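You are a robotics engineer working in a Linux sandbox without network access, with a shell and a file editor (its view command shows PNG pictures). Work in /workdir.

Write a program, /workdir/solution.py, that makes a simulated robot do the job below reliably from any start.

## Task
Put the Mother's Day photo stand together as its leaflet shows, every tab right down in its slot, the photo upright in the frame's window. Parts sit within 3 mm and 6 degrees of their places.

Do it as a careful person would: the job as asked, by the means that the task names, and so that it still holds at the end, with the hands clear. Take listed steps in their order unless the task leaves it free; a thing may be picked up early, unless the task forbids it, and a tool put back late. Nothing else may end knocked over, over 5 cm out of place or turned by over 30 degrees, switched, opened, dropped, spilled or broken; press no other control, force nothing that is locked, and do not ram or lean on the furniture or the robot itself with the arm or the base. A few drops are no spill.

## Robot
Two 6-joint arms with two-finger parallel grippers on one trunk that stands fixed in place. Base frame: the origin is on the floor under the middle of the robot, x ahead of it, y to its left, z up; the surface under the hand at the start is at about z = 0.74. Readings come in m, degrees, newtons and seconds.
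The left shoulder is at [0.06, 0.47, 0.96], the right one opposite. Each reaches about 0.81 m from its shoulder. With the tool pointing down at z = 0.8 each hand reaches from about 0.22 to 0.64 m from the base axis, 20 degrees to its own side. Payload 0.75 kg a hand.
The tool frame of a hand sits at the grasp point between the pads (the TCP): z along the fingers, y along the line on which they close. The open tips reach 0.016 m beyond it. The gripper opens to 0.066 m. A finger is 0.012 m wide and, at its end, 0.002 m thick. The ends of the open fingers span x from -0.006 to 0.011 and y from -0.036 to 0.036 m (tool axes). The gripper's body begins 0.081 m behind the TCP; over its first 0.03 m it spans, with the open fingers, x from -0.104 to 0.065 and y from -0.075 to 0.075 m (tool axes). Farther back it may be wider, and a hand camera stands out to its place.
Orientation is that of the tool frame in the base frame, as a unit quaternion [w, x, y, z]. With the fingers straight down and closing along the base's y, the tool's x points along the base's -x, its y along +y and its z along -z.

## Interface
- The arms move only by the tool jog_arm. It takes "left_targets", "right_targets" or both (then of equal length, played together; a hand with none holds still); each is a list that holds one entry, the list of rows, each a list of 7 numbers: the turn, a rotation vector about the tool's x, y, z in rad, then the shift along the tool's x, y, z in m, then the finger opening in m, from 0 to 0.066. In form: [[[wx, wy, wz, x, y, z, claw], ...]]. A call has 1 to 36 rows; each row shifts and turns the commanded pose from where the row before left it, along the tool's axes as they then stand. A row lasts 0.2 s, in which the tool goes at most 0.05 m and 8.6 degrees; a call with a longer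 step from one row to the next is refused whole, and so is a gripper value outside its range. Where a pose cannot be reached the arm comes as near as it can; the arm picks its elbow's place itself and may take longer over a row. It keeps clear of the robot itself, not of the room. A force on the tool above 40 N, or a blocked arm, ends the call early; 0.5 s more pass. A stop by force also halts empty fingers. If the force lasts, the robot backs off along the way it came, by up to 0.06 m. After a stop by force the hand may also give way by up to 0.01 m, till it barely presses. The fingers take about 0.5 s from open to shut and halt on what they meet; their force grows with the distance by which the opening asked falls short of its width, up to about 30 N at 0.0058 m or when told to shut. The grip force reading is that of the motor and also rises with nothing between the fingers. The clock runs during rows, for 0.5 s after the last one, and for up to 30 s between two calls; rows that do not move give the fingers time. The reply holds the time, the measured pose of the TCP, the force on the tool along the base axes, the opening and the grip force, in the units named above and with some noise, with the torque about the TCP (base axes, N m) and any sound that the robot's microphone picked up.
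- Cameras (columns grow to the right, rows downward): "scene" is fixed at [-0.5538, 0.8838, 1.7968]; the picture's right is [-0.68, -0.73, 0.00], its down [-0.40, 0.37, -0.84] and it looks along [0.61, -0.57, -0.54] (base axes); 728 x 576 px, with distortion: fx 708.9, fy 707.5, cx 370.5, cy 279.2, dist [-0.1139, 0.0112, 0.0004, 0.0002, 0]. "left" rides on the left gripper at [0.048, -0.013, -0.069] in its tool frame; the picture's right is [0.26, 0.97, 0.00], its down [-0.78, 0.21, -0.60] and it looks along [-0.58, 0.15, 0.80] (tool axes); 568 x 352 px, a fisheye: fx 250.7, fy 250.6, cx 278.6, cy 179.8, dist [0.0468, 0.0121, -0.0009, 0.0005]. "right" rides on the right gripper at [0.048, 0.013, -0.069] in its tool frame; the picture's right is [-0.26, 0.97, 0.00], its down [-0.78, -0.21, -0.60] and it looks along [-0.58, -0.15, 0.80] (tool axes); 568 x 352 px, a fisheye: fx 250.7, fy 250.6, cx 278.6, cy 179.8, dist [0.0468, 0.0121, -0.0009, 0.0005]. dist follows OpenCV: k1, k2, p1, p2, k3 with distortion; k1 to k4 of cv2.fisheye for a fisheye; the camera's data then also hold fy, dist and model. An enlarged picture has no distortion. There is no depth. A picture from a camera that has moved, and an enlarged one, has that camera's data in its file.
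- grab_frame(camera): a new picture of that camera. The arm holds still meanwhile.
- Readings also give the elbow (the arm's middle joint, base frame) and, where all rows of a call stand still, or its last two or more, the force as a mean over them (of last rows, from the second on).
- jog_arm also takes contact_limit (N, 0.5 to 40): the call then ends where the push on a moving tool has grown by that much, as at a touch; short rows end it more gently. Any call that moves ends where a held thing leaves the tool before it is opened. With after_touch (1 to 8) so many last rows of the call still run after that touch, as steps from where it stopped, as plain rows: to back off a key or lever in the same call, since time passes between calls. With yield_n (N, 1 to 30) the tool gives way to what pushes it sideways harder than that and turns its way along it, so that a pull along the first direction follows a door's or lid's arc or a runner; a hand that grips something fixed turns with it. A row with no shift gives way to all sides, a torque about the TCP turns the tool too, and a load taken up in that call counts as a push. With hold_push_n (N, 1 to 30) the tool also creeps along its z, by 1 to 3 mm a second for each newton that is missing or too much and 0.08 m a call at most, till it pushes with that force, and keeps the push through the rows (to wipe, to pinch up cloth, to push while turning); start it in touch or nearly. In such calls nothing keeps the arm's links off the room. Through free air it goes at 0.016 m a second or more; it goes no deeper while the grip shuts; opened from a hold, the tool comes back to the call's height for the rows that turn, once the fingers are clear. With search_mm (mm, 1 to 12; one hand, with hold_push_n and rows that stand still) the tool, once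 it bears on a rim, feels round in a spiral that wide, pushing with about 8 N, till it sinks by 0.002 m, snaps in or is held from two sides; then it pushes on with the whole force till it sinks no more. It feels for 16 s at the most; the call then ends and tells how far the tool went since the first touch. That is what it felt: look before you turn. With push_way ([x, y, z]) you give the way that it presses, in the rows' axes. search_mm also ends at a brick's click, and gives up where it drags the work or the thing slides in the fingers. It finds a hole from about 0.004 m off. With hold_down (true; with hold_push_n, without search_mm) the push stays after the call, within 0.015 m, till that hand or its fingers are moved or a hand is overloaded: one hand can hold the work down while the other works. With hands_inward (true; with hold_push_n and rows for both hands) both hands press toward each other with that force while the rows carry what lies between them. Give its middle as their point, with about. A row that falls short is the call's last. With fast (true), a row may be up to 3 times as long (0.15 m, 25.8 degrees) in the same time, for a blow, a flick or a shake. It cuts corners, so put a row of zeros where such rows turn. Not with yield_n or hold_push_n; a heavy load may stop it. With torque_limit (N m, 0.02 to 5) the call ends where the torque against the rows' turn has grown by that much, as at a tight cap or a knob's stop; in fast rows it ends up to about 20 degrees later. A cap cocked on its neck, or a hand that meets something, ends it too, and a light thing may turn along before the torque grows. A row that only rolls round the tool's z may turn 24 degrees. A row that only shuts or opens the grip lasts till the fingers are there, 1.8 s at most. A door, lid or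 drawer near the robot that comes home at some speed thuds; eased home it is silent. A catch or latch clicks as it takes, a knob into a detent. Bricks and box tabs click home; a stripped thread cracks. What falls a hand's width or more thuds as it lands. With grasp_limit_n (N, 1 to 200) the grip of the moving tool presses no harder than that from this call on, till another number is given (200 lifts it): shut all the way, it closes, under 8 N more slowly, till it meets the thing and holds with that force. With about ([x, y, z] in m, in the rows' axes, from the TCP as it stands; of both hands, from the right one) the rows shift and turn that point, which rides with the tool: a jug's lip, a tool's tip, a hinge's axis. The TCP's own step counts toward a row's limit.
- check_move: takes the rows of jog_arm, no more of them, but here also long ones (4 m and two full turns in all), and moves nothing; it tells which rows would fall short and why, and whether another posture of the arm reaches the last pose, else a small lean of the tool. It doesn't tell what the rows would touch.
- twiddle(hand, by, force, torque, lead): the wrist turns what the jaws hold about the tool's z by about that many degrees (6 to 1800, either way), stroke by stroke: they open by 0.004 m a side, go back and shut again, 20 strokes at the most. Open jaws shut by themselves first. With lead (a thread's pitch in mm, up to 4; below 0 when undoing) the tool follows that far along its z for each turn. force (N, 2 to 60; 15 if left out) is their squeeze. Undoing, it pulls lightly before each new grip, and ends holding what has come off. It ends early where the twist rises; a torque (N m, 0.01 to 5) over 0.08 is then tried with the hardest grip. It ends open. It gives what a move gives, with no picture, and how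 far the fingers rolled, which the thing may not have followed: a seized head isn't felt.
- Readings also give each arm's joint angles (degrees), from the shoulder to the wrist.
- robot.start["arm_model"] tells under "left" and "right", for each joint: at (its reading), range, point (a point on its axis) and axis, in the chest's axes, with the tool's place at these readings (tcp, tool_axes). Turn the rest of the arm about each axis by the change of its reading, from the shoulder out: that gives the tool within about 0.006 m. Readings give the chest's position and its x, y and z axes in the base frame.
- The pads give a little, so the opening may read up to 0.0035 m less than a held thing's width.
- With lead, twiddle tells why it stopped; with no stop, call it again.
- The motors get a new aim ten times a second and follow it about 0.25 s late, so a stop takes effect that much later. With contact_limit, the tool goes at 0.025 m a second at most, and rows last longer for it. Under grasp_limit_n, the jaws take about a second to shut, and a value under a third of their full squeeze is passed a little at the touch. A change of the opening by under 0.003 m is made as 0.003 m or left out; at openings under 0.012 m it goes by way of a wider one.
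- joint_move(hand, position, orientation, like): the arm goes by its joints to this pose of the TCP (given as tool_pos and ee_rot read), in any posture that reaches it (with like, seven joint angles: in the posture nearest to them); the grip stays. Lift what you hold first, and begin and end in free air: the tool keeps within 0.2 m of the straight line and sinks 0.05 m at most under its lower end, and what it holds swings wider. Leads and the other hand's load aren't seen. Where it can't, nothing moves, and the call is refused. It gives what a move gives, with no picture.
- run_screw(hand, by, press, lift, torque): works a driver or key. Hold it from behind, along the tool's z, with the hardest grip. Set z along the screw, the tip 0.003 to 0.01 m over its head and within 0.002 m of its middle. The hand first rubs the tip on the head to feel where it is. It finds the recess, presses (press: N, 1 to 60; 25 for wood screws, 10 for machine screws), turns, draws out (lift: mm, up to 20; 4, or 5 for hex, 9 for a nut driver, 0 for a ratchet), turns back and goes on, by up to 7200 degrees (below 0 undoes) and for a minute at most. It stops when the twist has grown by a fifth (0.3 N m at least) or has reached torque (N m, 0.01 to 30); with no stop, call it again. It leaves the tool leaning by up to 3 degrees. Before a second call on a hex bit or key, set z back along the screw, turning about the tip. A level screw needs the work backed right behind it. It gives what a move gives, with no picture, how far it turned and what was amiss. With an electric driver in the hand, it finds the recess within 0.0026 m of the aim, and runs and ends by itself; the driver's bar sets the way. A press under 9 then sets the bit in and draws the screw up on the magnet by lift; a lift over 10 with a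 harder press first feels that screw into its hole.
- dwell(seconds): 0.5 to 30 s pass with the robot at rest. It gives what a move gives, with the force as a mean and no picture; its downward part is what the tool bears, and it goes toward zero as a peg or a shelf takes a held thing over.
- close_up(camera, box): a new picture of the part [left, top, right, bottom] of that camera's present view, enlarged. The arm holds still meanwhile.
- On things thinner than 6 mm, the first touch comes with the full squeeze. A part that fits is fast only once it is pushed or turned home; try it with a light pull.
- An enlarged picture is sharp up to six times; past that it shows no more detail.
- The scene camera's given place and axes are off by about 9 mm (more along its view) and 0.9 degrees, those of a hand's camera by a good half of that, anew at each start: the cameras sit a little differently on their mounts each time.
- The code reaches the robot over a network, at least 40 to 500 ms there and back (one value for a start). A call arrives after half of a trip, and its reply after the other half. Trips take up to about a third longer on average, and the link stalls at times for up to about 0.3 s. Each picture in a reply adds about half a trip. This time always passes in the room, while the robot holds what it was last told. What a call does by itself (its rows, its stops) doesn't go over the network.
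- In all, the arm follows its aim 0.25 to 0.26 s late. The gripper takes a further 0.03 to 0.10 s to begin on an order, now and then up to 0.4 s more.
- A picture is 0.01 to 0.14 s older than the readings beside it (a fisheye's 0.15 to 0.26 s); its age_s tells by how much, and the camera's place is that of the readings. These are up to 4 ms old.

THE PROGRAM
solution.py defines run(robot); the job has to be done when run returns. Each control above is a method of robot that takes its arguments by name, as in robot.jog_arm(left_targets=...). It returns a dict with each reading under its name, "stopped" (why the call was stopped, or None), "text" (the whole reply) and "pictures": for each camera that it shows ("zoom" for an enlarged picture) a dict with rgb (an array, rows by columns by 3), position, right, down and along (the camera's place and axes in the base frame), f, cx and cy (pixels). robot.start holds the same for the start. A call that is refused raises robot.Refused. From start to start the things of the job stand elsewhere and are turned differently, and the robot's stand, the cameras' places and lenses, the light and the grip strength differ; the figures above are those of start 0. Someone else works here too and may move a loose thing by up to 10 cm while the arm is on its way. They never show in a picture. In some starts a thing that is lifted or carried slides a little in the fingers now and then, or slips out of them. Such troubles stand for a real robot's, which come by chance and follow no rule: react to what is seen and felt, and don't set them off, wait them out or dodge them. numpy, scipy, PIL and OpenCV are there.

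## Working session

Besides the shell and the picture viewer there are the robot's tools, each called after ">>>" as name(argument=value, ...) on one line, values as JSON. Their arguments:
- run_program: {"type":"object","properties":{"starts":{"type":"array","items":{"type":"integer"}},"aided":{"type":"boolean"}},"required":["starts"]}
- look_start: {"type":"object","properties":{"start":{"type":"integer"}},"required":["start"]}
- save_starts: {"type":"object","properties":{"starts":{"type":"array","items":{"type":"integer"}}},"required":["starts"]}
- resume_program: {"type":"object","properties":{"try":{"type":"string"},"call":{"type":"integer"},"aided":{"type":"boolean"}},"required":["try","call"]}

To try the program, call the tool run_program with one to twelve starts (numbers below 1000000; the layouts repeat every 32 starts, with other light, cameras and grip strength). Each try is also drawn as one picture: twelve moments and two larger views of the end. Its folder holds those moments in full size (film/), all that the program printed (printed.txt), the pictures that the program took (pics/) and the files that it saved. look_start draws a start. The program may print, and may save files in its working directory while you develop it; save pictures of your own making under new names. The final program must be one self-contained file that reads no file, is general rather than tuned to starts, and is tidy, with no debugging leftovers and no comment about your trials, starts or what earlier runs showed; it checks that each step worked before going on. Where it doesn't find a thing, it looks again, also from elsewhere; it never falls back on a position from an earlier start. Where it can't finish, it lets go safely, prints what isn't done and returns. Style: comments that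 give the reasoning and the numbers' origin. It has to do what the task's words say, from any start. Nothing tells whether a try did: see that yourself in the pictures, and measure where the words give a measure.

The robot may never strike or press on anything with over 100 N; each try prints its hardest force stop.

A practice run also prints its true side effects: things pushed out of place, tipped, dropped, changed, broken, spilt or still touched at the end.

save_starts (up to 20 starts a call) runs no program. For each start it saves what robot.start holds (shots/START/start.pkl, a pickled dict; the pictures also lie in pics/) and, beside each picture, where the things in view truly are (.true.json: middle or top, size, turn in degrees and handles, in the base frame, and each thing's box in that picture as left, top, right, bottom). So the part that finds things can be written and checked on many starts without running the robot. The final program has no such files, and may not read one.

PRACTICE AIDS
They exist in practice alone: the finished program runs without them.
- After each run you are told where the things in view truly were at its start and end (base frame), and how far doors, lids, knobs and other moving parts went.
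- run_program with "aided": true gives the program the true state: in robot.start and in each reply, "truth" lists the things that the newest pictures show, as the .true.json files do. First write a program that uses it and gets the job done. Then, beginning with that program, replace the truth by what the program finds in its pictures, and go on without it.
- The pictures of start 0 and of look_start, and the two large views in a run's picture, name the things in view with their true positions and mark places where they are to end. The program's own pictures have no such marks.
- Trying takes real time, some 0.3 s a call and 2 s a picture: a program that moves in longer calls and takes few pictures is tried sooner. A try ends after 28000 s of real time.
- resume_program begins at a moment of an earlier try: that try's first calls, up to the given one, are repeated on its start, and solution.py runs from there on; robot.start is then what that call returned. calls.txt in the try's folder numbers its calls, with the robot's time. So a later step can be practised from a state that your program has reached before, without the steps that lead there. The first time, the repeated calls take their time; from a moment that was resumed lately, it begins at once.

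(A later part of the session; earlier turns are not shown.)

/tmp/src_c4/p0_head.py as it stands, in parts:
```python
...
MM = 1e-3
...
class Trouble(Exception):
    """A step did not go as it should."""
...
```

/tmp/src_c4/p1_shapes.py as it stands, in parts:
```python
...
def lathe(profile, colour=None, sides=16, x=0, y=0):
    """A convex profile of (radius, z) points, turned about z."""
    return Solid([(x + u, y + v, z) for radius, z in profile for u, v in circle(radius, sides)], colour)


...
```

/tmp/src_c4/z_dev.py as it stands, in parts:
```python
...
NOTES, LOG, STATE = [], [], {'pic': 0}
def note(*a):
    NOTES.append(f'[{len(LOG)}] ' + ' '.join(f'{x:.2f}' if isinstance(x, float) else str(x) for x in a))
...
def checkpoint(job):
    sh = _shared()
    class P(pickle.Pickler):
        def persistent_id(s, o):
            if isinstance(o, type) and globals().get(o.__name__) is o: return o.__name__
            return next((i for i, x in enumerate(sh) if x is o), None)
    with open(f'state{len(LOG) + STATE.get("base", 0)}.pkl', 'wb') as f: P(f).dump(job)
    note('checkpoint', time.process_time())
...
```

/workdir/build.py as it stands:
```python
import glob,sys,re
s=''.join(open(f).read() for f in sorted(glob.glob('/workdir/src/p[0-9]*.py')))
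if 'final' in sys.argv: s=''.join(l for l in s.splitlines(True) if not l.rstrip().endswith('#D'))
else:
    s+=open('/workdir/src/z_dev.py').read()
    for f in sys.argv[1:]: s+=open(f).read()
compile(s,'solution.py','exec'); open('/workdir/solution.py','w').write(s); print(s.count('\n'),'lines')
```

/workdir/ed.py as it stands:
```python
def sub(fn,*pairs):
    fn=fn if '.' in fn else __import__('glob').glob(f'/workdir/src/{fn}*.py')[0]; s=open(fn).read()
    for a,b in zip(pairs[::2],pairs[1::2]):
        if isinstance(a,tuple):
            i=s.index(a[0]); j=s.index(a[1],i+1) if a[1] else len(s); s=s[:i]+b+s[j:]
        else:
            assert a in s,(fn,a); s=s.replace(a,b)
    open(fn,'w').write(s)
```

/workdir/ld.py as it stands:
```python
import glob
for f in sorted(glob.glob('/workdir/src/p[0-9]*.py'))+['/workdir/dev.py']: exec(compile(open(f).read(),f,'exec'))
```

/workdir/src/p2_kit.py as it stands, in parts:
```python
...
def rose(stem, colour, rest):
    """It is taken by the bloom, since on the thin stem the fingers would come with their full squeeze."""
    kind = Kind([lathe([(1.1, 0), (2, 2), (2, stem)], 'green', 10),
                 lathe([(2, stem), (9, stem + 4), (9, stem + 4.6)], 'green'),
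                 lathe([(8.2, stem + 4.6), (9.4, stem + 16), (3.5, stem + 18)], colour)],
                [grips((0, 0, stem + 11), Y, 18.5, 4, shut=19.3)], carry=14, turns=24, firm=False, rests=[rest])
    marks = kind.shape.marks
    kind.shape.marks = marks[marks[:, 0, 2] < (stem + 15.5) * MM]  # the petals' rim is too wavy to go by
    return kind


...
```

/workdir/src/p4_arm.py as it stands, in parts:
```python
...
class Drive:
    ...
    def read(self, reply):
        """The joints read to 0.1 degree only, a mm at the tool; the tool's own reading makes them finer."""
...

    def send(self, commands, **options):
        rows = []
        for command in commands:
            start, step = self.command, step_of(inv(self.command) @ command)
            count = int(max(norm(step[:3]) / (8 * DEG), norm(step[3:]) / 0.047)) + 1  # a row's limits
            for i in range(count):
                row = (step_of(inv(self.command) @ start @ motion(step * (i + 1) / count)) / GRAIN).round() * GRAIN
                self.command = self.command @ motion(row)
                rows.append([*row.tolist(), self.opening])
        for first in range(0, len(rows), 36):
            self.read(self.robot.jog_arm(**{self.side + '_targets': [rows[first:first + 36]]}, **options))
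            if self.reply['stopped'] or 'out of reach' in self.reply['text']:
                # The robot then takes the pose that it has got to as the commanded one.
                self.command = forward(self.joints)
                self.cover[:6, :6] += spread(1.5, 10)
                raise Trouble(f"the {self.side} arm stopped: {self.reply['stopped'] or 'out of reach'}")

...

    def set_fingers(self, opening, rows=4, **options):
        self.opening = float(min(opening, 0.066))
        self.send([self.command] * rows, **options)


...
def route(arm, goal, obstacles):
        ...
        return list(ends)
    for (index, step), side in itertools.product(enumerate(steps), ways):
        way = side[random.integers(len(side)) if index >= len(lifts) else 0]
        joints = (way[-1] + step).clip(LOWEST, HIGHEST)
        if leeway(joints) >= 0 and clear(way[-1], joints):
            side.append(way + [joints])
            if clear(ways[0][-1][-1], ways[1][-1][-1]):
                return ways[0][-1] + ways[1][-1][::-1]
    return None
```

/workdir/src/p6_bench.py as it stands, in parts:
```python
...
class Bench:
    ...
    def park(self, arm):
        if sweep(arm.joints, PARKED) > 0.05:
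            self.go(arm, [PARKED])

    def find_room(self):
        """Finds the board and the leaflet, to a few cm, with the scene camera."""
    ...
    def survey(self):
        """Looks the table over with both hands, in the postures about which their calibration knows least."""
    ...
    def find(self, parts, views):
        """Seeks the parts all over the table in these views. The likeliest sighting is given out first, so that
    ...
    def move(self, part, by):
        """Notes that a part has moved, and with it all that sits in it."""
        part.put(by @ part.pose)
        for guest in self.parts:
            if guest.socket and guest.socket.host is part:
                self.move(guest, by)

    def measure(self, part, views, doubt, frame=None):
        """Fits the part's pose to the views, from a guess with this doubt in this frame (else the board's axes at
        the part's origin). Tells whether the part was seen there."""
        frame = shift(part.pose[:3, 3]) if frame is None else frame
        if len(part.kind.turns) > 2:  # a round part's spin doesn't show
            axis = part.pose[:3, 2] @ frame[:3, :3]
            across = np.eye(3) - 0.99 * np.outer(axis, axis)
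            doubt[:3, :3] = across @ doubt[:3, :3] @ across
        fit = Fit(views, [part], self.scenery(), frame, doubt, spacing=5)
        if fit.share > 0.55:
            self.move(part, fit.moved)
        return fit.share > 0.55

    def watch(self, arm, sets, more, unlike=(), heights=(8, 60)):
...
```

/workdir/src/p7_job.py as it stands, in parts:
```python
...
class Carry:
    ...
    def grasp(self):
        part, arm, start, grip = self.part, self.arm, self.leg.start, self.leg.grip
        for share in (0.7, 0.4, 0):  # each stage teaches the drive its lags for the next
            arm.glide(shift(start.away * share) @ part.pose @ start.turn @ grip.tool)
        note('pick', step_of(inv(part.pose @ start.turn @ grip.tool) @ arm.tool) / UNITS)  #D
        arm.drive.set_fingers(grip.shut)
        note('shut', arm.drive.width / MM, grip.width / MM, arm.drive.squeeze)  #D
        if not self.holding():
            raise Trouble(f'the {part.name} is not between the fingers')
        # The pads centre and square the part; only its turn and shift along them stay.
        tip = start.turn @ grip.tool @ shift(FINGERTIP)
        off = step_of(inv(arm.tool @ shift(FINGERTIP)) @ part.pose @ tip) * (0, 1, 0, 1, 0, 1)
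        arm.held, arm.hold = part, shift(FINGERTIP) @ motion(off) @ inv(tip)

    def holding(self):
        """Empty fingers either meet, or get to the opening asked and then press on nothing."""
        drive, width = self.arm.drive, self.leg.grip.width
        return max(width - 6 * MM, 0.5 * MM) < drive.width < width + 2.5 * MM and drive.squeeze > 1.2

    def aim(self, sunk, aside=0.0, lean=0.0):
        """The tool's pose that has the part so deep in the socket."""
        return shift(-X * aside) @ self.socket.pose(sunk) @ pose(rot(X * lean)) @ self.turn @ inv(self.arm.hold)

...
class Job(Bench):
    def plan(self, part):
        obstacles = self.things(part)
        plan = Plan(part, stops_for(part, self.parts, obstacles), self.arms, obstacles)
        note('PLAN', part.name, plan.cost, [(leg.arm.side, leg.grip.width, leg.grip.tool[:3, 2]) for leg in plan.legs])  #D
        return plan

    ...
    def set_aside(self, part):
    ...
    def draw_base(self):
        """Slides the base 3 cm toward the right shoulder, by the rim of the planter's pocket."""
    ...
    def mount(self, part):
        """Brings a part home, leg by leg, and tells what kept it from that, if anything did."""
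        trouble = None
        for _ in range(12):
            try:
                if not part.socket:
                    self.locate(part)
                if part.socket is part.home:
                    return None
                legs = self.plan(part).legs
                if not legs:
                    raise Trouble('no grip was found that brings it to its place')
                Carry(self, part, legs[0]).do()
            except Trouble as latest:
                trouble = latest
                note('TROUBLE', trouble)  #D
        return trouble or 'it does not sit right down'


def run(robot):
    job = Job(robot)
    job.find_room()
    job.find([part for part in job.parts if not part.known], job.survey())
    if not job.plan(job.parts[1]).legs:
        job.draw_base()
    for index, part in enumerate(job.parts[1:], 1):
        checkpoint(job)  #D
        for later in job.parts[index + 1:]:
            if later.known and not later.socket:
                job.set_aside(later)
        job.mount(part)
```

View /workdir/view/a.png

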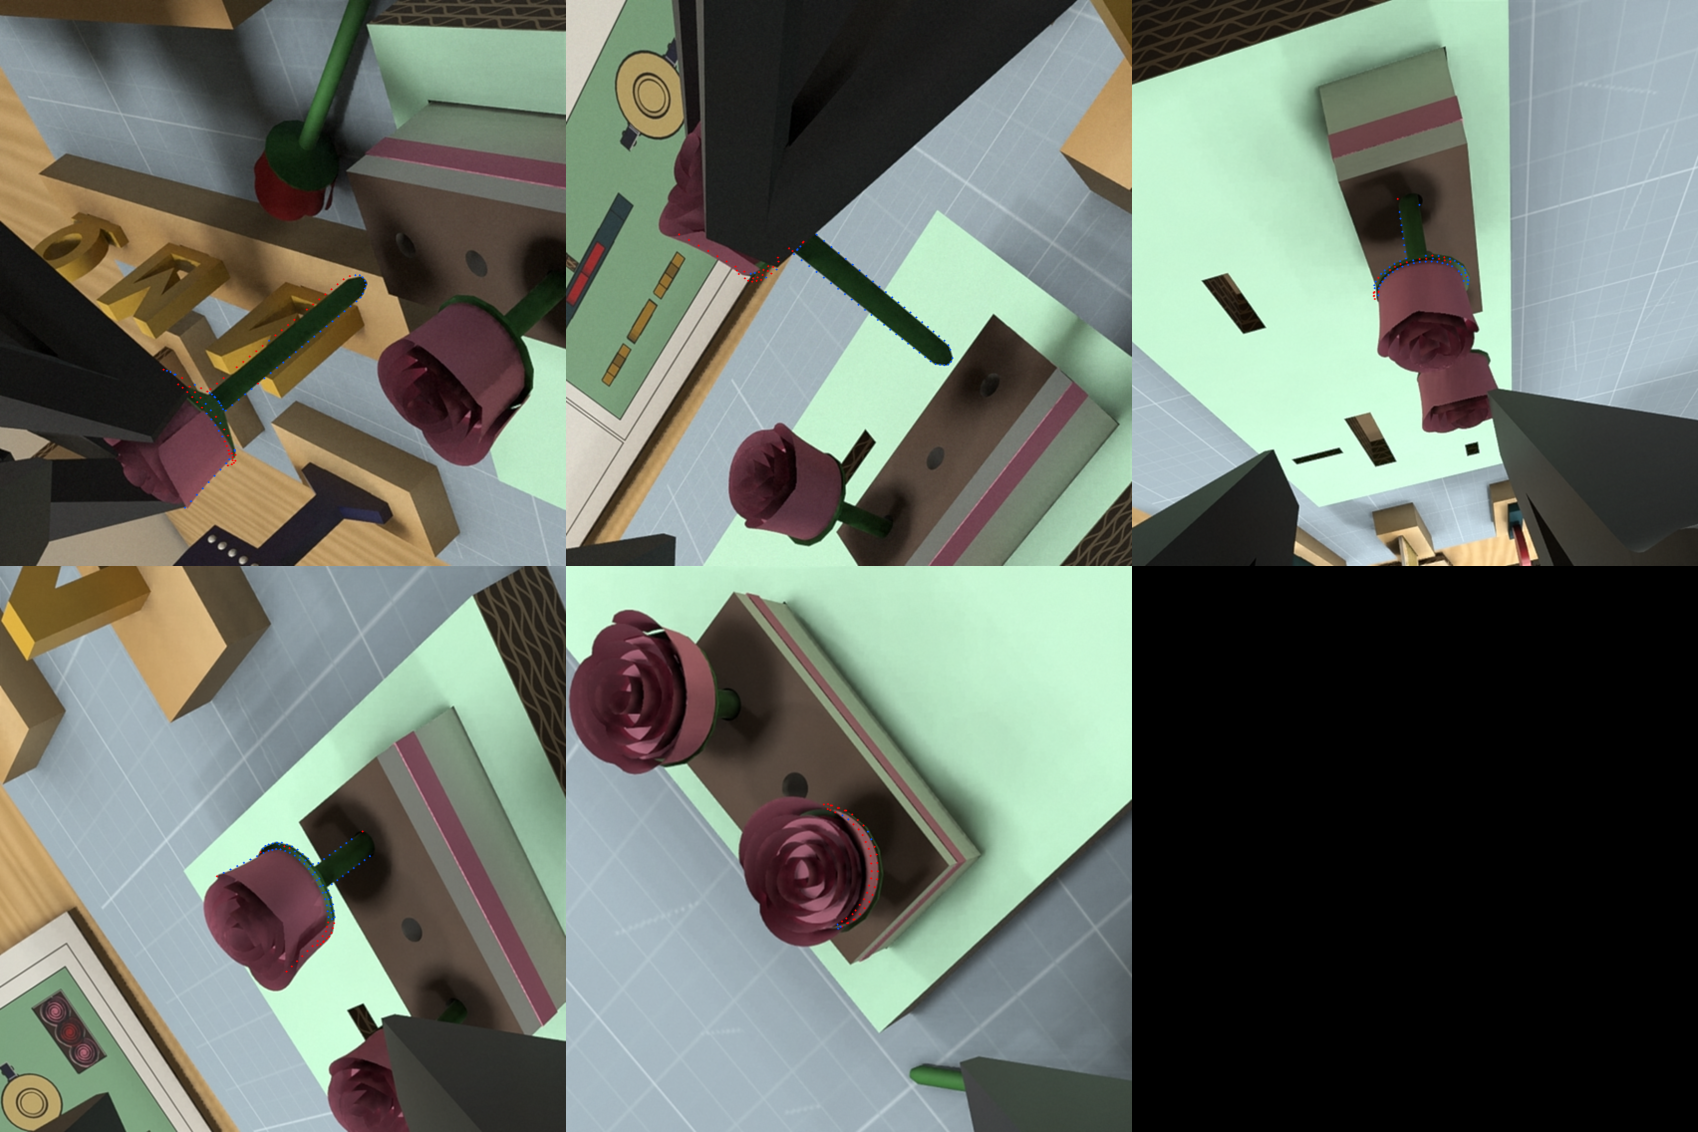

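```bash
cd /workdir && cat > a.py <<'E'
exec(open('ld.py').read())
import collections
c=collections.Counter(); keys=collections.Counter()
for d in sorted(glob.glob('runs/0[12]*')):
    if not os.path.exists(d+'/log.pkl'): continue
    try: log=pickle.load(open(d+'/log.pkl','rb'))[0]
    except Exception: continue
    if not isinstance(log,list): continue
    for l in log:
        if not isinstance(l,tuple): continue
        if l[2].get('stopped'): c[str(l[2]['stopped'])[:200]]+=1
        for k in l[2]:
            if not k.startswith(('left','right','chest')): keys[k+(':'+str(l[2][k])[:50] if 'sound' in k else '')]+=1
print(c.most_common(12)); print(keys)
E
python3 a.py
```

```text
[('stopped in row 3 (right hand): the held thing left the tool; the commanded pose is now the measured one', 59), ('stopped in row 4 (right hand): the held thing left the tool; the commanded pose is now the measured one', 57), ('stopped in row 2 (right hand): the held thing left the tool; the commanded pose is now the measured one', 26), ('stopped in row 7 (right hand): the held thing left the tool; the commanded pose is now the measured one', 4), ('stopped in row 8 (right hand): the held thing left the tool; the commanded pose is now the measured one', 4), ('stopped in row 5 (right hand): the held thing left the tool; the commanded pose is now the measured one', 2), ('stopped in row 9 (right hand): the force on the tool passed its limit at 61 N (the readings are from after the stop); the commanded pose is now the measured one', 1), ('stopped in row 32 (right hand): the force on the tool passed its limit at 56 N (the readings are from after the stop); the commanded pose is now the measured one', 1), ('stopped in row 6 (right hand): the held thing left the tool; the commanded pose is now the measured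 one', 1), ('stopped in row 8 (right hand): the force on the tool passed its limit at 69 N (the readings are from after the stop); the commanded pose is now the measured one', 1)]
Counter({'stopped': 12654, 'text': 12654, 'truth': 12654, 'pictures': 12654, 'wall': 12462, 't': 9309, 'taken': 2798, 'stops so far': 453, 'stopped in row 3 (right hand)': 59, 'stopped in row 4 (right hand)': 57, 'stopped in row 2 (right hand)': 26, '4.96 times; it has an f, cx and cy of its own': 17, '4.92 times; it has an f, cx and cy of its own': 13, '4.99 times; it has an f, cx and cy of its own': 13, '4.91 times; it has an f, cx and cy of its own': 11, 'every row is in reach': 10, '4.90 times; it has an f, cx and cy of its own': 9, '4.93 times; it has an f, cx and cy of its own': 8, '4.98 times; it has an f, cx and cy of its own': 7, '4.89 times; it has an f, cx and cy of its own': 7, '3.94 times; it has an f, cx and cy of its own': 6, '5.01 times; it has an f, cx and cy of its own': 6, '5.03 times; it has an f, cx and cy of its own': 6, '4.95 times; it has an f, cx and cy of its own': 6, '4.82 times; it has an f, cx and cy of its own': 6, '4.84 times; it has an f, cx and cy of its own': 6, '4.88 times; it has an f, cx and cy of its own': 6, '4.51 times; it has an f, cx and cy of its own': 5, '4.26 times; it has an f, cx and cy of its own': 5, '5.05 times; it has an f, cx and cy of its own': 5, '3.93 times; it has an f, cx and cy of its own': 5, '3.64 times; it has an f, cx and cy of its own': 5, '4.87 times; it has an f, cx and cy of its own': 5, '4.83 times; it has an f, cx and cy of its own': 5, '4.97 times; it has an f, cx and cy of its own': 5, '5.04 times; it has an f, cx and cy of its own': 5, '4.76 times; it has an f, cx and cy of its own': 5, '4.52 times; it has an f, cx and cy of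 its own': 5, '4.03 times; it has an f, cx and cy of its own': 5, 'stopped in row 8 (right hand)': 5, '5.75 times; it has an f, cx and cy of its own': 4, '3.30 times; it has an f, cx and cy of its own': 4, '3.37 times; it has an f, cx and cy of its own': 4, '3.74 times; it has an f, cx and cy of its own': 4, '4.35 times; it has an f, cx and cy of its own': 4, '5.00 times; it has an f, cx and cy of its own': 4, '3.80 times; it has an f, cx and cy of its own': 4, '5.06 times; it has an f, cx and cy of its own': 4, '4.85 times; it has an f, cx and cy of its own': 4, '5.10 times; it has an f, cx and cy of its own': 4, '3.89 times; it has an f, cx and cy of its own': 4, '3.88 times; it has an f, cx and cy of its own': 4, '4.07 times; it has an f, cx and cy of its own': 4, '4.67 times; it has an f, cx and cy of its own': 4, '4.71 times; it has an f, cx and cy of its own': 4, '4.00 times; it has an f, cx and cy of its own': 4, '4.44 times; it has an f, cx and cy of its own': 4, 'stopped in row 7 (right hand)': 4, '5.61 times; it has an f, cx and cy of its own': 3, '3.39 times; it has an f, cx and cy of its own': 3, '4.36 times; it has an f, cx and cy of its own': 3, '3.49 times; it has an f, cx and cy of its own': 3, '2.46 times; it has an f, cx and cy of its own': 3, '5.07 times; it has an f, cx and cy of its own': 3, '4.66 times; it has an f, cx and cy of its own': 3, '3.95 times; it has an f, cx and cy of its own': 3, '3.90 times; it has an f, cx and cy of its own': 3, '4.94 times; it has an f, cx and cy of its own': 3, '5.02 times; it has an f, cx and cy of its own': 3, '4.79 times; it has an f, cx and cy of its own': 3, '2.31 times; it has an f, cx and cy of its own': 3, '3.97 times; it has an f, cx and cy of its own': 3, '4.81 times; it has an f, cx and cy of its own': 3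, '4.65 times; it has an f, cx and cy of its own': 3, '4.78 times; it has an f, cx and cy of its own': 3, '4.54 times; it has an f, cx and cy of its own': 3, '2.89 times; it has an f, cx and cy of its own': 3, '4.77 times; it has an f, cx and cy of its own': 3, '5.09 times; it has an f, cx and cy of its own': 3, '4.04 times; it has an f, cx and cy of its own': 3, '2.06 times; it has an f, cx and cy of its own': 3, '3.79 times; it has an f, cx and cy of its own': 3, '3.78 times; it has an f, cx and cy of its own': 3, '3.99 times; it has an f, cx and cy of its own': 3, '3.27 times; it has an f, cx and cy of its own': 3, '4.68 times; it has an f, cx and cy of its own': 3, '5.77 times; it has an f, cx and cy of its own': 2, '3.29 times; it has an f, cx and cy of its own': 2, '3.53 times; it has an f, cx and cy of its own': 2, '3.43 times; it has an f, cx and cy of its own': 2, '3.34 times; it has an f, cx and cy of its own': 2, '2.45 times; it has an f, cx and cy of its own': 2, '3.32 times; it has an f, cx and cy of its own': 2, '5.13 times; it has an f, cx and cy of its own': 2, '2.33 times; it has an f, cx and cy of its own': 2, '4.23 times; it has an f, cx and cy of its own': 2, '3.76 times; it has an f, cx and cy of its own': 2, '4.64 times; it has an f, cx and cy of its own': 2, '4.73 times; it has an f, cx and cy of its own': 2, '4.30 times; it has an f, cx and cy of its own': 2, '4.13 times; it has an f, cx and cy of its own': 2, '3.98 times; it has an f, cx and cy of its own': 2, '4.74 times; it has an f, cx and cy of its own': 2, '4.02 times; it has an f, cx and cy of its own': 2, '4.86 times; it has an f, cx and cy of its own': 2, '4.63 times; it has an f, cx and cy of its own': 2, '4.61 times; it has an f, cx and cy of its own': 2, '4.40 times; it has an f, cx and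 cy of its own': 2, '2.90 times; it has an f, cx and cy of its own': 2, '3.91 times; it has an f, cx and cy of its own': 2, '4.01 times; it has an f, cx and cy of its own': 2, '4.48 times; it has an f, cx and cy of its own': 2, '3.92 times; it has an f, cx and cy of its own': 2, '4.06 times; it has an f, cx and cy of its own': 2, '5.14 times; it has an f, cx and cy of its own': 2, '5.15 times; it has an f, cx and cy of its own': 2, '5.18 times; it has an f, cx and cy of its own': 2, '4.41 times; it has an f, cx and cy of its own': 2, '4.50 times; it has an f, cx and cy of its own': 2, '4.21 times; it has an f, cx and cy of its own': 2, '2.00 times; it has an f, cx and cy of its own': 2, '4.57 times; it has an f, cx and cy of its own': 2, '3.65 times; it has an f, cx and cy of its own': 2, '4.34 times; it has an f, cx and cy of its own': 2, '3.36 times; it has an f, cx and cy of its own': 2, '3.56 times; it has an f, cx and cy of its own': 2, '3.83 times; it has an f, cx and cy of its own': 2, '4.33 times; it has an f, cx and cy of its own': 2, '3.47 times; it has an f, cx and cy of its own': 2, '4.31 times; it has an f, cx and cy of its own': 2, '4.42 times; it has an f, cx and cy of its own': 2, '4.14 times; it has an f, cx and cy of its own': 2, '4.58 times; it has an f, cx and cy of its own': 2, '3.96 times; it has an f, cx and cy of its own': 2, '4.37 times; it has an f, cx and cy of its own': 2, '3.75 times; it has an f, cx and cy of its own': 2, '3.31 times; it has an f, cx and cy of its own': 2, 'stopped in row 5 (right hand)': 2, '5.65 times; it has an f, cx and cy of its own': 1, '5.17 times; it has an f, cx and cy of its own': 1, '5.74 times; it has an f, cx and cy of its own': 1, '5.57 times; it has an f, cx and cy of its own': 1, '2.25 times; it has an f, cx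 and cy of its own': 1, '3.40 times; it has an f, cx and cy of its own': 1, '3.33 times; it has an f, cx and cy of its own': 1, '3.06 times; it has an f, cx and cy of its own': 1, '3.73 times; it has an f, cx and cy of its own': 1, '3.72 times; it has an f, cx and cy of its own': 1, '2.88 times; it has an f, cx and cy of its own': 1, '4.69 times; it has an f, cx and cy of its own': 1, '2.83 times; it has an f, cx and cy of its own': 1, '5.12 times; it has an f, cx and cy of its own': 1, '2.34 times; it has an f, cx and cy of its own': 1, '2.37 times; it has an f, cx and cy of its own': 1, '2.28 times; it has an f, cx and cy of its own': 1, '2.26 times; it has an f, cx and cy of its own': 1, '2.97 times; it has an f, cx and cy of its own': 1, '3.00 times; it has an f, cx and cy of its own': 1, '4.16 times; it has an f, cx and cy of its own': 1, '2.91 times; it has an f, cx and cy of its own': 1, '3.81 times; it has an f, cx and cy of its own': 1, '3.54 times; it has an f, cx and cy of its own': 1, '3.18 times; it has an f, cx and cy of its own': 1, '2.70 times; it has an f, cx and cy of its own': 1, '2.71 times; it has an f, cx and cy of its own': 1, '3.55 times; it has an f, cx and cy of its own': 1, '2.72 times; it has an f, cx and cy of its own': 1, '2.57 times; it has an f, cx and cy of its own': 1, '3.61 times; it has an f, cx and cy of its own': 1, '3.38 times; it has an f, cx and cy of its own': 1, '3.28 times; it has an f, cx and cy of its own': 1, '4.55 times; it has an f, cx and cy of its own': 1, '5.08 times; it has an f, cx and cy of its own': 1, '2.56 times; it has an f, cx and cy of its own': 1, '2.54 times; it has an f, cx and cy of its own': 1, '1.82 times; it has an f, cx and cy of its own': 1, '1.74 times; it has an f, cx and cy of its own': 1, '2.99 times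; it has an f, cx and cy of its own': 1, '5.16 times; it has an f, cx and cy of its own': 1, 'heard': 1, '3.22 times; it has an f, cx and cy of its own': 1, '3.24 times; it has an f, cx and cy of its own': 1, '3.04 times; it has an f, cx and cy of its own': 1, '3.77 times; it has an f, cx and cy of its own': 1, 'stopped in row 9 (right hand)': 1, '3.35 times; it has an f, cx and cy of its own': 1, '3.86 times; it has an f, cx and cy of its own': 1, '3.63 times; it has an f, cx and cy of its own': 1, '4.17 times; it has an f, cx and cy of its own': 1, '4.20 times; it has an f, cx and cy of its own': 1, '4.62 times; it has an f, cx and cy of its own': 1, '4.43 times; it has an f, cx and cy of its own': 1, '4.28 times; it has an f, cx and cy of its own': 1, '4.75 times; it has an f, cx and cy of its own': 1, '3.17 times; it has an f, cx and cy of its own': 1, '4.80 times; it has an f, cx and cy of its own': 1, '4.22 times; it has an f, cx and cy of its own': 1, '3.85 times; it has an f, cx and cy of its own': 1, '3.67 times; it has an f, cx and cy of its own': 1, '3.44 times; it has an f, cx and cy of its own': 1, '4.39 times; it has an f, cx and cy of its own': 1, '4.32 times; it has an f, cx and cy of its own': 1, '3.48 times; it has an f, cx and cy of its own': 1, '4.19 times; it has an f, cx and cy of its own': 1, '2.48 times; it has an f, cx and cy of its own': 1, 'stopped in row 32 (right hand)': 1, '3.52 times; it has an f, cx and cy of its own': 1, '3.62 times; it has an f, cx and cy of its own': 1, '4.72 times; it has an f, cx and cy of its own': 1, '4.38 times; it has an f, cx and cy of its own': 1, '3.19 times; it has an f, cx and cy of its own': 1, '3.41 times; it has an f, cx and cy of its own': 1, '4.10 times; it has an f, cx and cy of its own': 1, '2.01 times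; it has an f, cx and cy of its own': 1, '3.46 times; it has an f, cx and cy of its own': 1, '3.13 times; it has an f, cx and cy of its own': 1, '4.05 times; it has an f, cx and cy of its own': 1, '2.95 times; it has an f, cx and cy of its own': 1, '3.84 times; it has an f, cx and cy of its own': 1, '4.24 times; it has an f, cx and cy of its own': 1, '3.23 times; it has an f, cx and cy of its own': 1, '4.09 times; it has an f, cx and cy of its own': 1, '4.12 times; it has an f, cx and cy of its own': 1, '3.59 times; it has an f, cx and cy of its own': 1, '3.26 times; it has an f, cx and cy of its own': 1, '4.08 times; it has an f, cx and cy of its own': 1, '2.59 times; it has an f, cx and cy of its own': 1, 'stopped in row 6 (right hand)': 1})
```

```bash
cd /workdir && cat > a.py <<'E'
from ed import sub
sub('p2', '''                 lathe([(2, stem), (9, stem + 4), (9, stem + 4.6)], 'green'),
                 lathe([(8.2, stem + 4.6),''','''                 lathe([(2, stem), (9.1, stem + 4.3)], 'green'),
                 lathe([(8.2, stem + 4.3),''')
sub('p6', '''        if fit.share > 0.55:
            self.move(part, fit.moved)
        return fit.share > 0.55
''','''        seen = fit.share > (0.55 if part.kind.firm else 0.45)
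        if seen:
            self.move(part, fit.moved)
        return seen
''')
sub('p4', 'def send(self, commands, **options):','def send(self, commands):', ']]}, **options))', ']]}))',
 'def set_fingers(self, opening, rows=4, **options):','def set_fingers(self, opening, rows=4):', '* rows, **options)', '* rows)')
sub('p7', ('''        arm.drive.set_fingers(grip.shut)
''','''        # The pads centre'''), '''        self.shut()
''', ('    def holding(self):','    def aim('), '''    def shut(self):
        """Paper is spoilt by about 7 N, which even a limit on the grip's force would pass at the touch. But after
        their least step, 3 mm, to just a bloom's width, the fingers settle on it with 1 to 2 N. Where they stop
        short of it, the step is made again."""
        drive, grip = self.arm.drive, self.leg.grip
        for attempt in range(12 if grip.light else 1):
            if grip.light:
                drive.set_fingers(grip.shut + (3.1 + attempt // 2 % 3 * 0.2) * MM, 1)
                before = drive.width  #D
            drive.set_fingers(grip.shut)
            note('shut', before / MM if grip.light else '', drive.width / MM, grip.width / MM, drive.squeeze)  #D
            if self.holding():
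                return
        raise Trouble(f'the {self.part.name} is not between the fingers')

    def holding(self):
        """Empty fingers either meet, or get to the opening asked and then press on nothing."""
        drive, grip = self.arm.drive, self.leg.grip
        pressing = drive.width < grip.shut - MM if grip.light else drive.squeeze > 1.2
        return (pressing and max(grip.width - 6 * MM, 0.5 * MM) < drive.width < grip.width + 2.5 * MM
                and 'left the tool' not in drive.reply['text'])

''', ('def run(robot):',None), '''def run(robot):
    job = Job(robot)
    try:
        job.assemble()
    except (Trouble, robot.Refused) as trouble:
        print(f'Stopped, because {trouble}.')
    for arm in job.arms:
        try:
            job.park(arm)
        except (Trouble, robot.Refused) as trouble:
            print(f'Not drawn back, because {trouble}.')
    left = [part.name for part in job.parts[1:] if part.socket is not part.home]
    print(f"Not in place: {', '.join(left)}." if left else 'The photo stand is put together.')
''', '''        return trouble or 'it does not sit right down'
''', '''        raise trouble or Trouble(f'the {part.name} does not sit right down')

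    def assemble(self):
        self.find_room()
        for _ in range(2):
            if missing := [part for part in self.parts if not part.known]:
                self.find(missing, self.survey())
        if not self.plan(self.parts[1]).legs:
            self.draw_base()
        for index, part in enumerate(self.parts[1:], 1):
            checkpoint(self)  #D
            for later in self.parts[index + 1:]:
                if later.known and not later.socket:
                    self.set_aside(later)
            self.mount(part)
''', '''        """Brings a part home, leg by leg, and tells what kept it from that, if anything did."""''','''        """Brings a part home, leg by leg."""''',
'''                    return None
                legs''','''                    return
                legs''', "raise Trouble('no grip was found that brings it to its place')", "raise Trouble(f'no grip was found that brings the {part.name} to its place')")
E
python3 a.py; cat > src/x5.py <<'E'

_mount = Job.mount
def _m(s, part):
    n = len(LOG); STATE['limit'] = n + 330
    try: _mount(s, part); note('DONE', part.name, len(LOG) - n)
    except (Trouble, TimeoutError) as t:
        note('FAILED', part.name, t); print('FAILED', part.name)
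        if part.name in ('frame', 'planter') or any(a.held for a in s.arms): raise Trouble('given up')
    finally: STATE['limit'] = 9999
Job.mount = _m
_loc = Job.locate
def _l(s, part):
    if len(LOG) > STATE.get('limit', 9999): raise TimeoutError('too long')
    _loc(s, part)
Job.locate = _l
E
python3 build.py src/x5.py; export OMP_NUM_THREADS=1; (python3 t2.py $(seq 0 15) > /tmp/t2a & python3 t2.py $(seq 16 31) > /tmp/t2b; wait); cat /tmp/t2a /tmp/t2b | sed -E 's/(fra|pho|cre|for):[^ ]*\([0-9.]*\) //g'
```

```text
1981 lines
0 [502.  -6.] str:r60/7(2.5) hat:r38/21(0.4) O:r45/30(1.4) M:r23/32>l23/32(7.2) M:r23/32(1.9) pla:r45/24(0.4) ros:r34/18>l60/18(4.8) ros:r75/18(0.9) ros:r68/18(0.8) 2s
1 [502.  -6.] str:r60/7(2.5) hat:l53/21(0.8) O:r45/30(1.4) M:r23/32>l23/32(7.2) M:r23/32(1.9) pla:r45/24(0.4) ros:r45/18(0.5) ros:r60/18(0.7) ros:r38/18(0.9) 1s
2 [502.  -6.] str:r60/7(2.5) hat:r30/21(0.4) O:r45/30(1.4) M:r23/32>l23/32(7.2) M:r23/32(1.9) pla:r53/24(1.3) ros:(inf) ros:r68/18(1.3) ros:l45/18(1.0) 2s
3 [502.  -6.] str:r60/7(2.5) hat:l45/21(0.8) O:r45/30(1.4) M:r23/32>l23/32(7.2) M:r23/32(1.9) pla:r53/54(0.8) ros:r38/18(0.5) ros:r38/18(0.6) ros:r75/18(1.7) 2s
4 [502.  -6.] str:r60/7(2.5) hat:l53/21(0.7) O:r45/30(1.4) M:r23/32>l23/32(7.2) M:r23/32(1.9) pla:r30/24(1.4) ros:(inf) ros:(inf) ros:r68/18(0.9) 1s
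5 [502.  -6.] str:r60/7(2.5) hat:l53/21(0.8) O:r45/30(1.4) M:r23/32>l23/32(7.2) M:r23/32(1.9) pla:r45/24(0.6) ros:r11/18>r30/18(8.7) ros:r27/18>r45/18(4.7) ros:r68/18(0.8) 3s
6 [452.  -6.] str:r53/7(1.4) hat:r53/21(2.7) O:r45/30(0.9) M:r23/32>l23/32(6.6) M:r23/32(1.5) pla:r30/24(0.4) ros:r75/18(3.6) ros:r68/18(2.1) ros:r68/18(1.2) 2s
7 [452. -56.] str:r23/7(0.8) hat:r15/21(0.2) O:r23/30(0.9) M:r23/32(1.9) M:r23/32(1.3) pla:r30/24(0.5) ros:r83/18(2.1) ros:r83/18(1.5) ros:r83/18(1.2) 2s
8 [502.  -6.] str:r60/7(2.5) hat:r30/21(0.4) O:r45/30(1.4) M:r23/32>l23/32(7.2) M:r23/32(1.9) pla:r30/24(0.4) ros:l68/18(1.0) ros:r30/18(0.5) ros:(inf) 1s
9 [552.  -6.] str:(inf) hat:r38/21(0.5) O:r53/30>l45/30(4.8) M:r45/32>l30/32(8.8) M:r45/32(2.7) pla:r30/24(0.5) ros:r57/18>l60/18(6.2) ros:r30/18(0.6) ros:r83/18(1.6) 2s
10 [402.  -6.] str:r45/7(0.8) hat:r23/21(0.2) O:r30/30(0.9) M:r38/32(2.8) M:r23/32(1.3) pla:(inf) ros:r11/18>r60/18(3.8) ros:r68/18(0.7) ros:r45/18(0.6) 2s
11 [502.  -6.] str:r60/7(2.5) hat:r38/21(0.6) O:r45/30(1.4) M:r23/32>l23/32(7.2) M:r23/32(1.9) pla:r30/24(0.5) ros:l53/18(0.7) ros:(inf) ros:r90/18(2.8) 1s
12 [552. -56.] str:r60/7(1.7) hat:r38/21(0.4) O:r45/30(1.2) M:r53/32(3.7) M:r23/32(1.7) pla:r53/54(2.0) ros:r53/18(0.7) ros:r60/18(0.7) ros:r97/18(6.1) 2s
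13 [502.  -6.] str:r60/7(2.5) hat:r30/21(0.4) O:r45/30(1.4) M:r23/32>l23/32(7.2) M:r23/32(1.9) pla:l8/24>r45/24(2.1) ros:r75/18(1.3) ros:r83/18(1.6) ros:r23/18(0.6) 2s
14 [ 452. -106.] str:r23/7(0.4) hat:r30/21(0.3) O:(inf) M:r23/32(1.6) M:r23/32(1.3) pla:r23/24(0.4) ros:r83/18(1.7) ros:r75/18(2.1) ros:r90/18(2.4) 1s
15 [502.  -6.] str:r60/7(2.5) hat:r30/21(0.5) O:r45/30(1.4) M:r23/32>l23/32(7.2) M:r23/32(1.9) pla:r23/24(0.6) ros:r38/18(0.6) ros:r38/18(0.4) ros:(inf) 1s
16 [552.  -6.] str:(inf) hat:r38/21(0.5) O:r45/30>l45/30(5.0) M:r45/32>l30/32(8.8) M:r45/32(2.7) pla:r45/24(0.4) ros:r34/18>l60/18(6.6) ros:r83/18(1.5) ros:r38/18(0.7) 2s
17 [552. -56.] str:r60/7(1.7) hat:r30/21(0.4) O:r45/30(1.2) M:r53/32(3.7) M:r23/32(1.7) pla:r23/24(0.5) ros:r90/18(1.9) ros:r45/18(0.6) ros:r83/18(1.3) 1s
18 [502.  -6.] str:r60/7(2.5) hat:l45/21(1.0) O:r45/30(1.4) M:r23/32>l23/32(7.2) M:r23/32(1.9) pla:r30/54(0.7) ros:r4/18>r45/18(3.2) ros:(inf) ros:r60/18(0.7) 2s
19 [502.  -6.] str:r60/7(2.5) hat:r38/21(0.5) O:r45/30(1.4) M:r23/32>l23/32(7.2) M:r23/32(1.9) pla:r30/24(0.4) ros:r68/18(1.6) ros:r75/18(2.4) ros:r60/18(0.7) 2s
20 [ 502. -106.] str:r23/7(0.7) hat:r23/21(0.3) O:r23/30(1.0) M:r23/32(1.6) M:r23/32(1.3) pla:r45/24(0.3) ros:r83/18(1.6) ros:r75/18(1.3) ros:r90/18(1.4) 2s
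21 [502.  -6.] str:r60/7(2.5) hat:(inf) O:r45/30(1.4) M:r23/32>l23/32(7.2) M:r23/32(1.9) pla:r30/24(0.4) ros:r75/18(2.1) ros:r53/18(0.6) ros:r75/18(0.7) 1s
22 [ 552. -106.] str:r30/7(1.5) hat:r30/21(0.4) O:r45/30(1.3) M:r23/32(2.3) M:r23/32(1.4) pla:r30/24(0.4) ros:r19/18>r45/18(4.9) ros:r53/18(0.6) ros:r38/18(0.6) 2s
23 [502.  -6.] str:r60/7(2.5) hat:r30/21(0.4) O:r45/30(1.4) M:r23/32>l23/32(7.2) M:r23/32(1.9) pla:r30/24(0.4) ros:(inf) ros:(inf) ros:r15/18>r30/18(3.4) 2s
24 [502.  -6.] str:r60/7(2.5) hat:l53/21(0.8) O:r45/30(1.4) M:r23/32>l23/32(7.2) M:r23/32(1.9) pla:r23/24(0.5) ros:r45/18(0.6) ros:r68/18(0.8) ros:r60/18(1.6) 1s
25 [502.  -6.] str:r60/7(2.5) hat:r38/21(0.6) O:r45/30(1.4) M:r23/32>l23/32(7.2) M:r23/32(1.9) pla:r30/24(0.5) ros:r75/18(1.0) ros:r53/18(0.6) ros:r53/18(0.7) 1s
26 [ 452. -106.] str:r23/7(0.4) hat:r23/21(0.3) O:(inf) M:r23/32(1.6) M:r23/32(1.3) pla:l30/54>r23/24(2.7) ros:r83/18(1.1) ros:r83/18(1.7) ros:r90/18(1.4) 2s
27 [502.  -6.] str:r60/7(2.5) hat:r30/21(0.4) O:r45/30(1.4) M:r23/32>l23/32(7.2) M:r23/32(1.9) pla:l8/54>r38/54(3.7) ros:r83/18(5.3) ros:r53/18(1.1) ros:r37/18>r60/18(5.1) 2s
28 [502.  -6.] str:r60/7(2.5) hat:l53/21(0.7) O:r45/30(1.4) M:r23/32>l23/32(7.2) M:r23/32(1.9) pla:r45/24(0.4) ros:r60/18(0.7) ros:r75/18(2.5) ros:r53/18(0.6) 1s
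29 [502.  -6.] str:r60/7(2.5) hat:(inf) O:r45/30(1.4) M:r23/32>l23/32(7.2) M:r23/32(1.9) pla:l15/24>r45/24(2.1) ros:r75/18(2.1) ros:r75/18(1.1) ros:(inf) 2s
30 [502. -56.] str:r53/7(1.1) hat:r23/21(0.3) O:r45/30(0.7) M:r45/32(2.7) M:r23/32(1.4) pla:r30/24(0.4) ros:r60/18(0.7) ros:r53/18(0.7) ros:r75/18(2.2) 2s
31 [502.  -6.] str:r60/7(2.5) hat:(inf) O:r45/30(1.4) M:r23/32>l23/32(7.2) M:r23/32(1.9) pla:r23/24(0.5) ros:r60/18(0.7) ros:l4/18>r30/18(4.3) ros:r75/18(2.8) 2s
```

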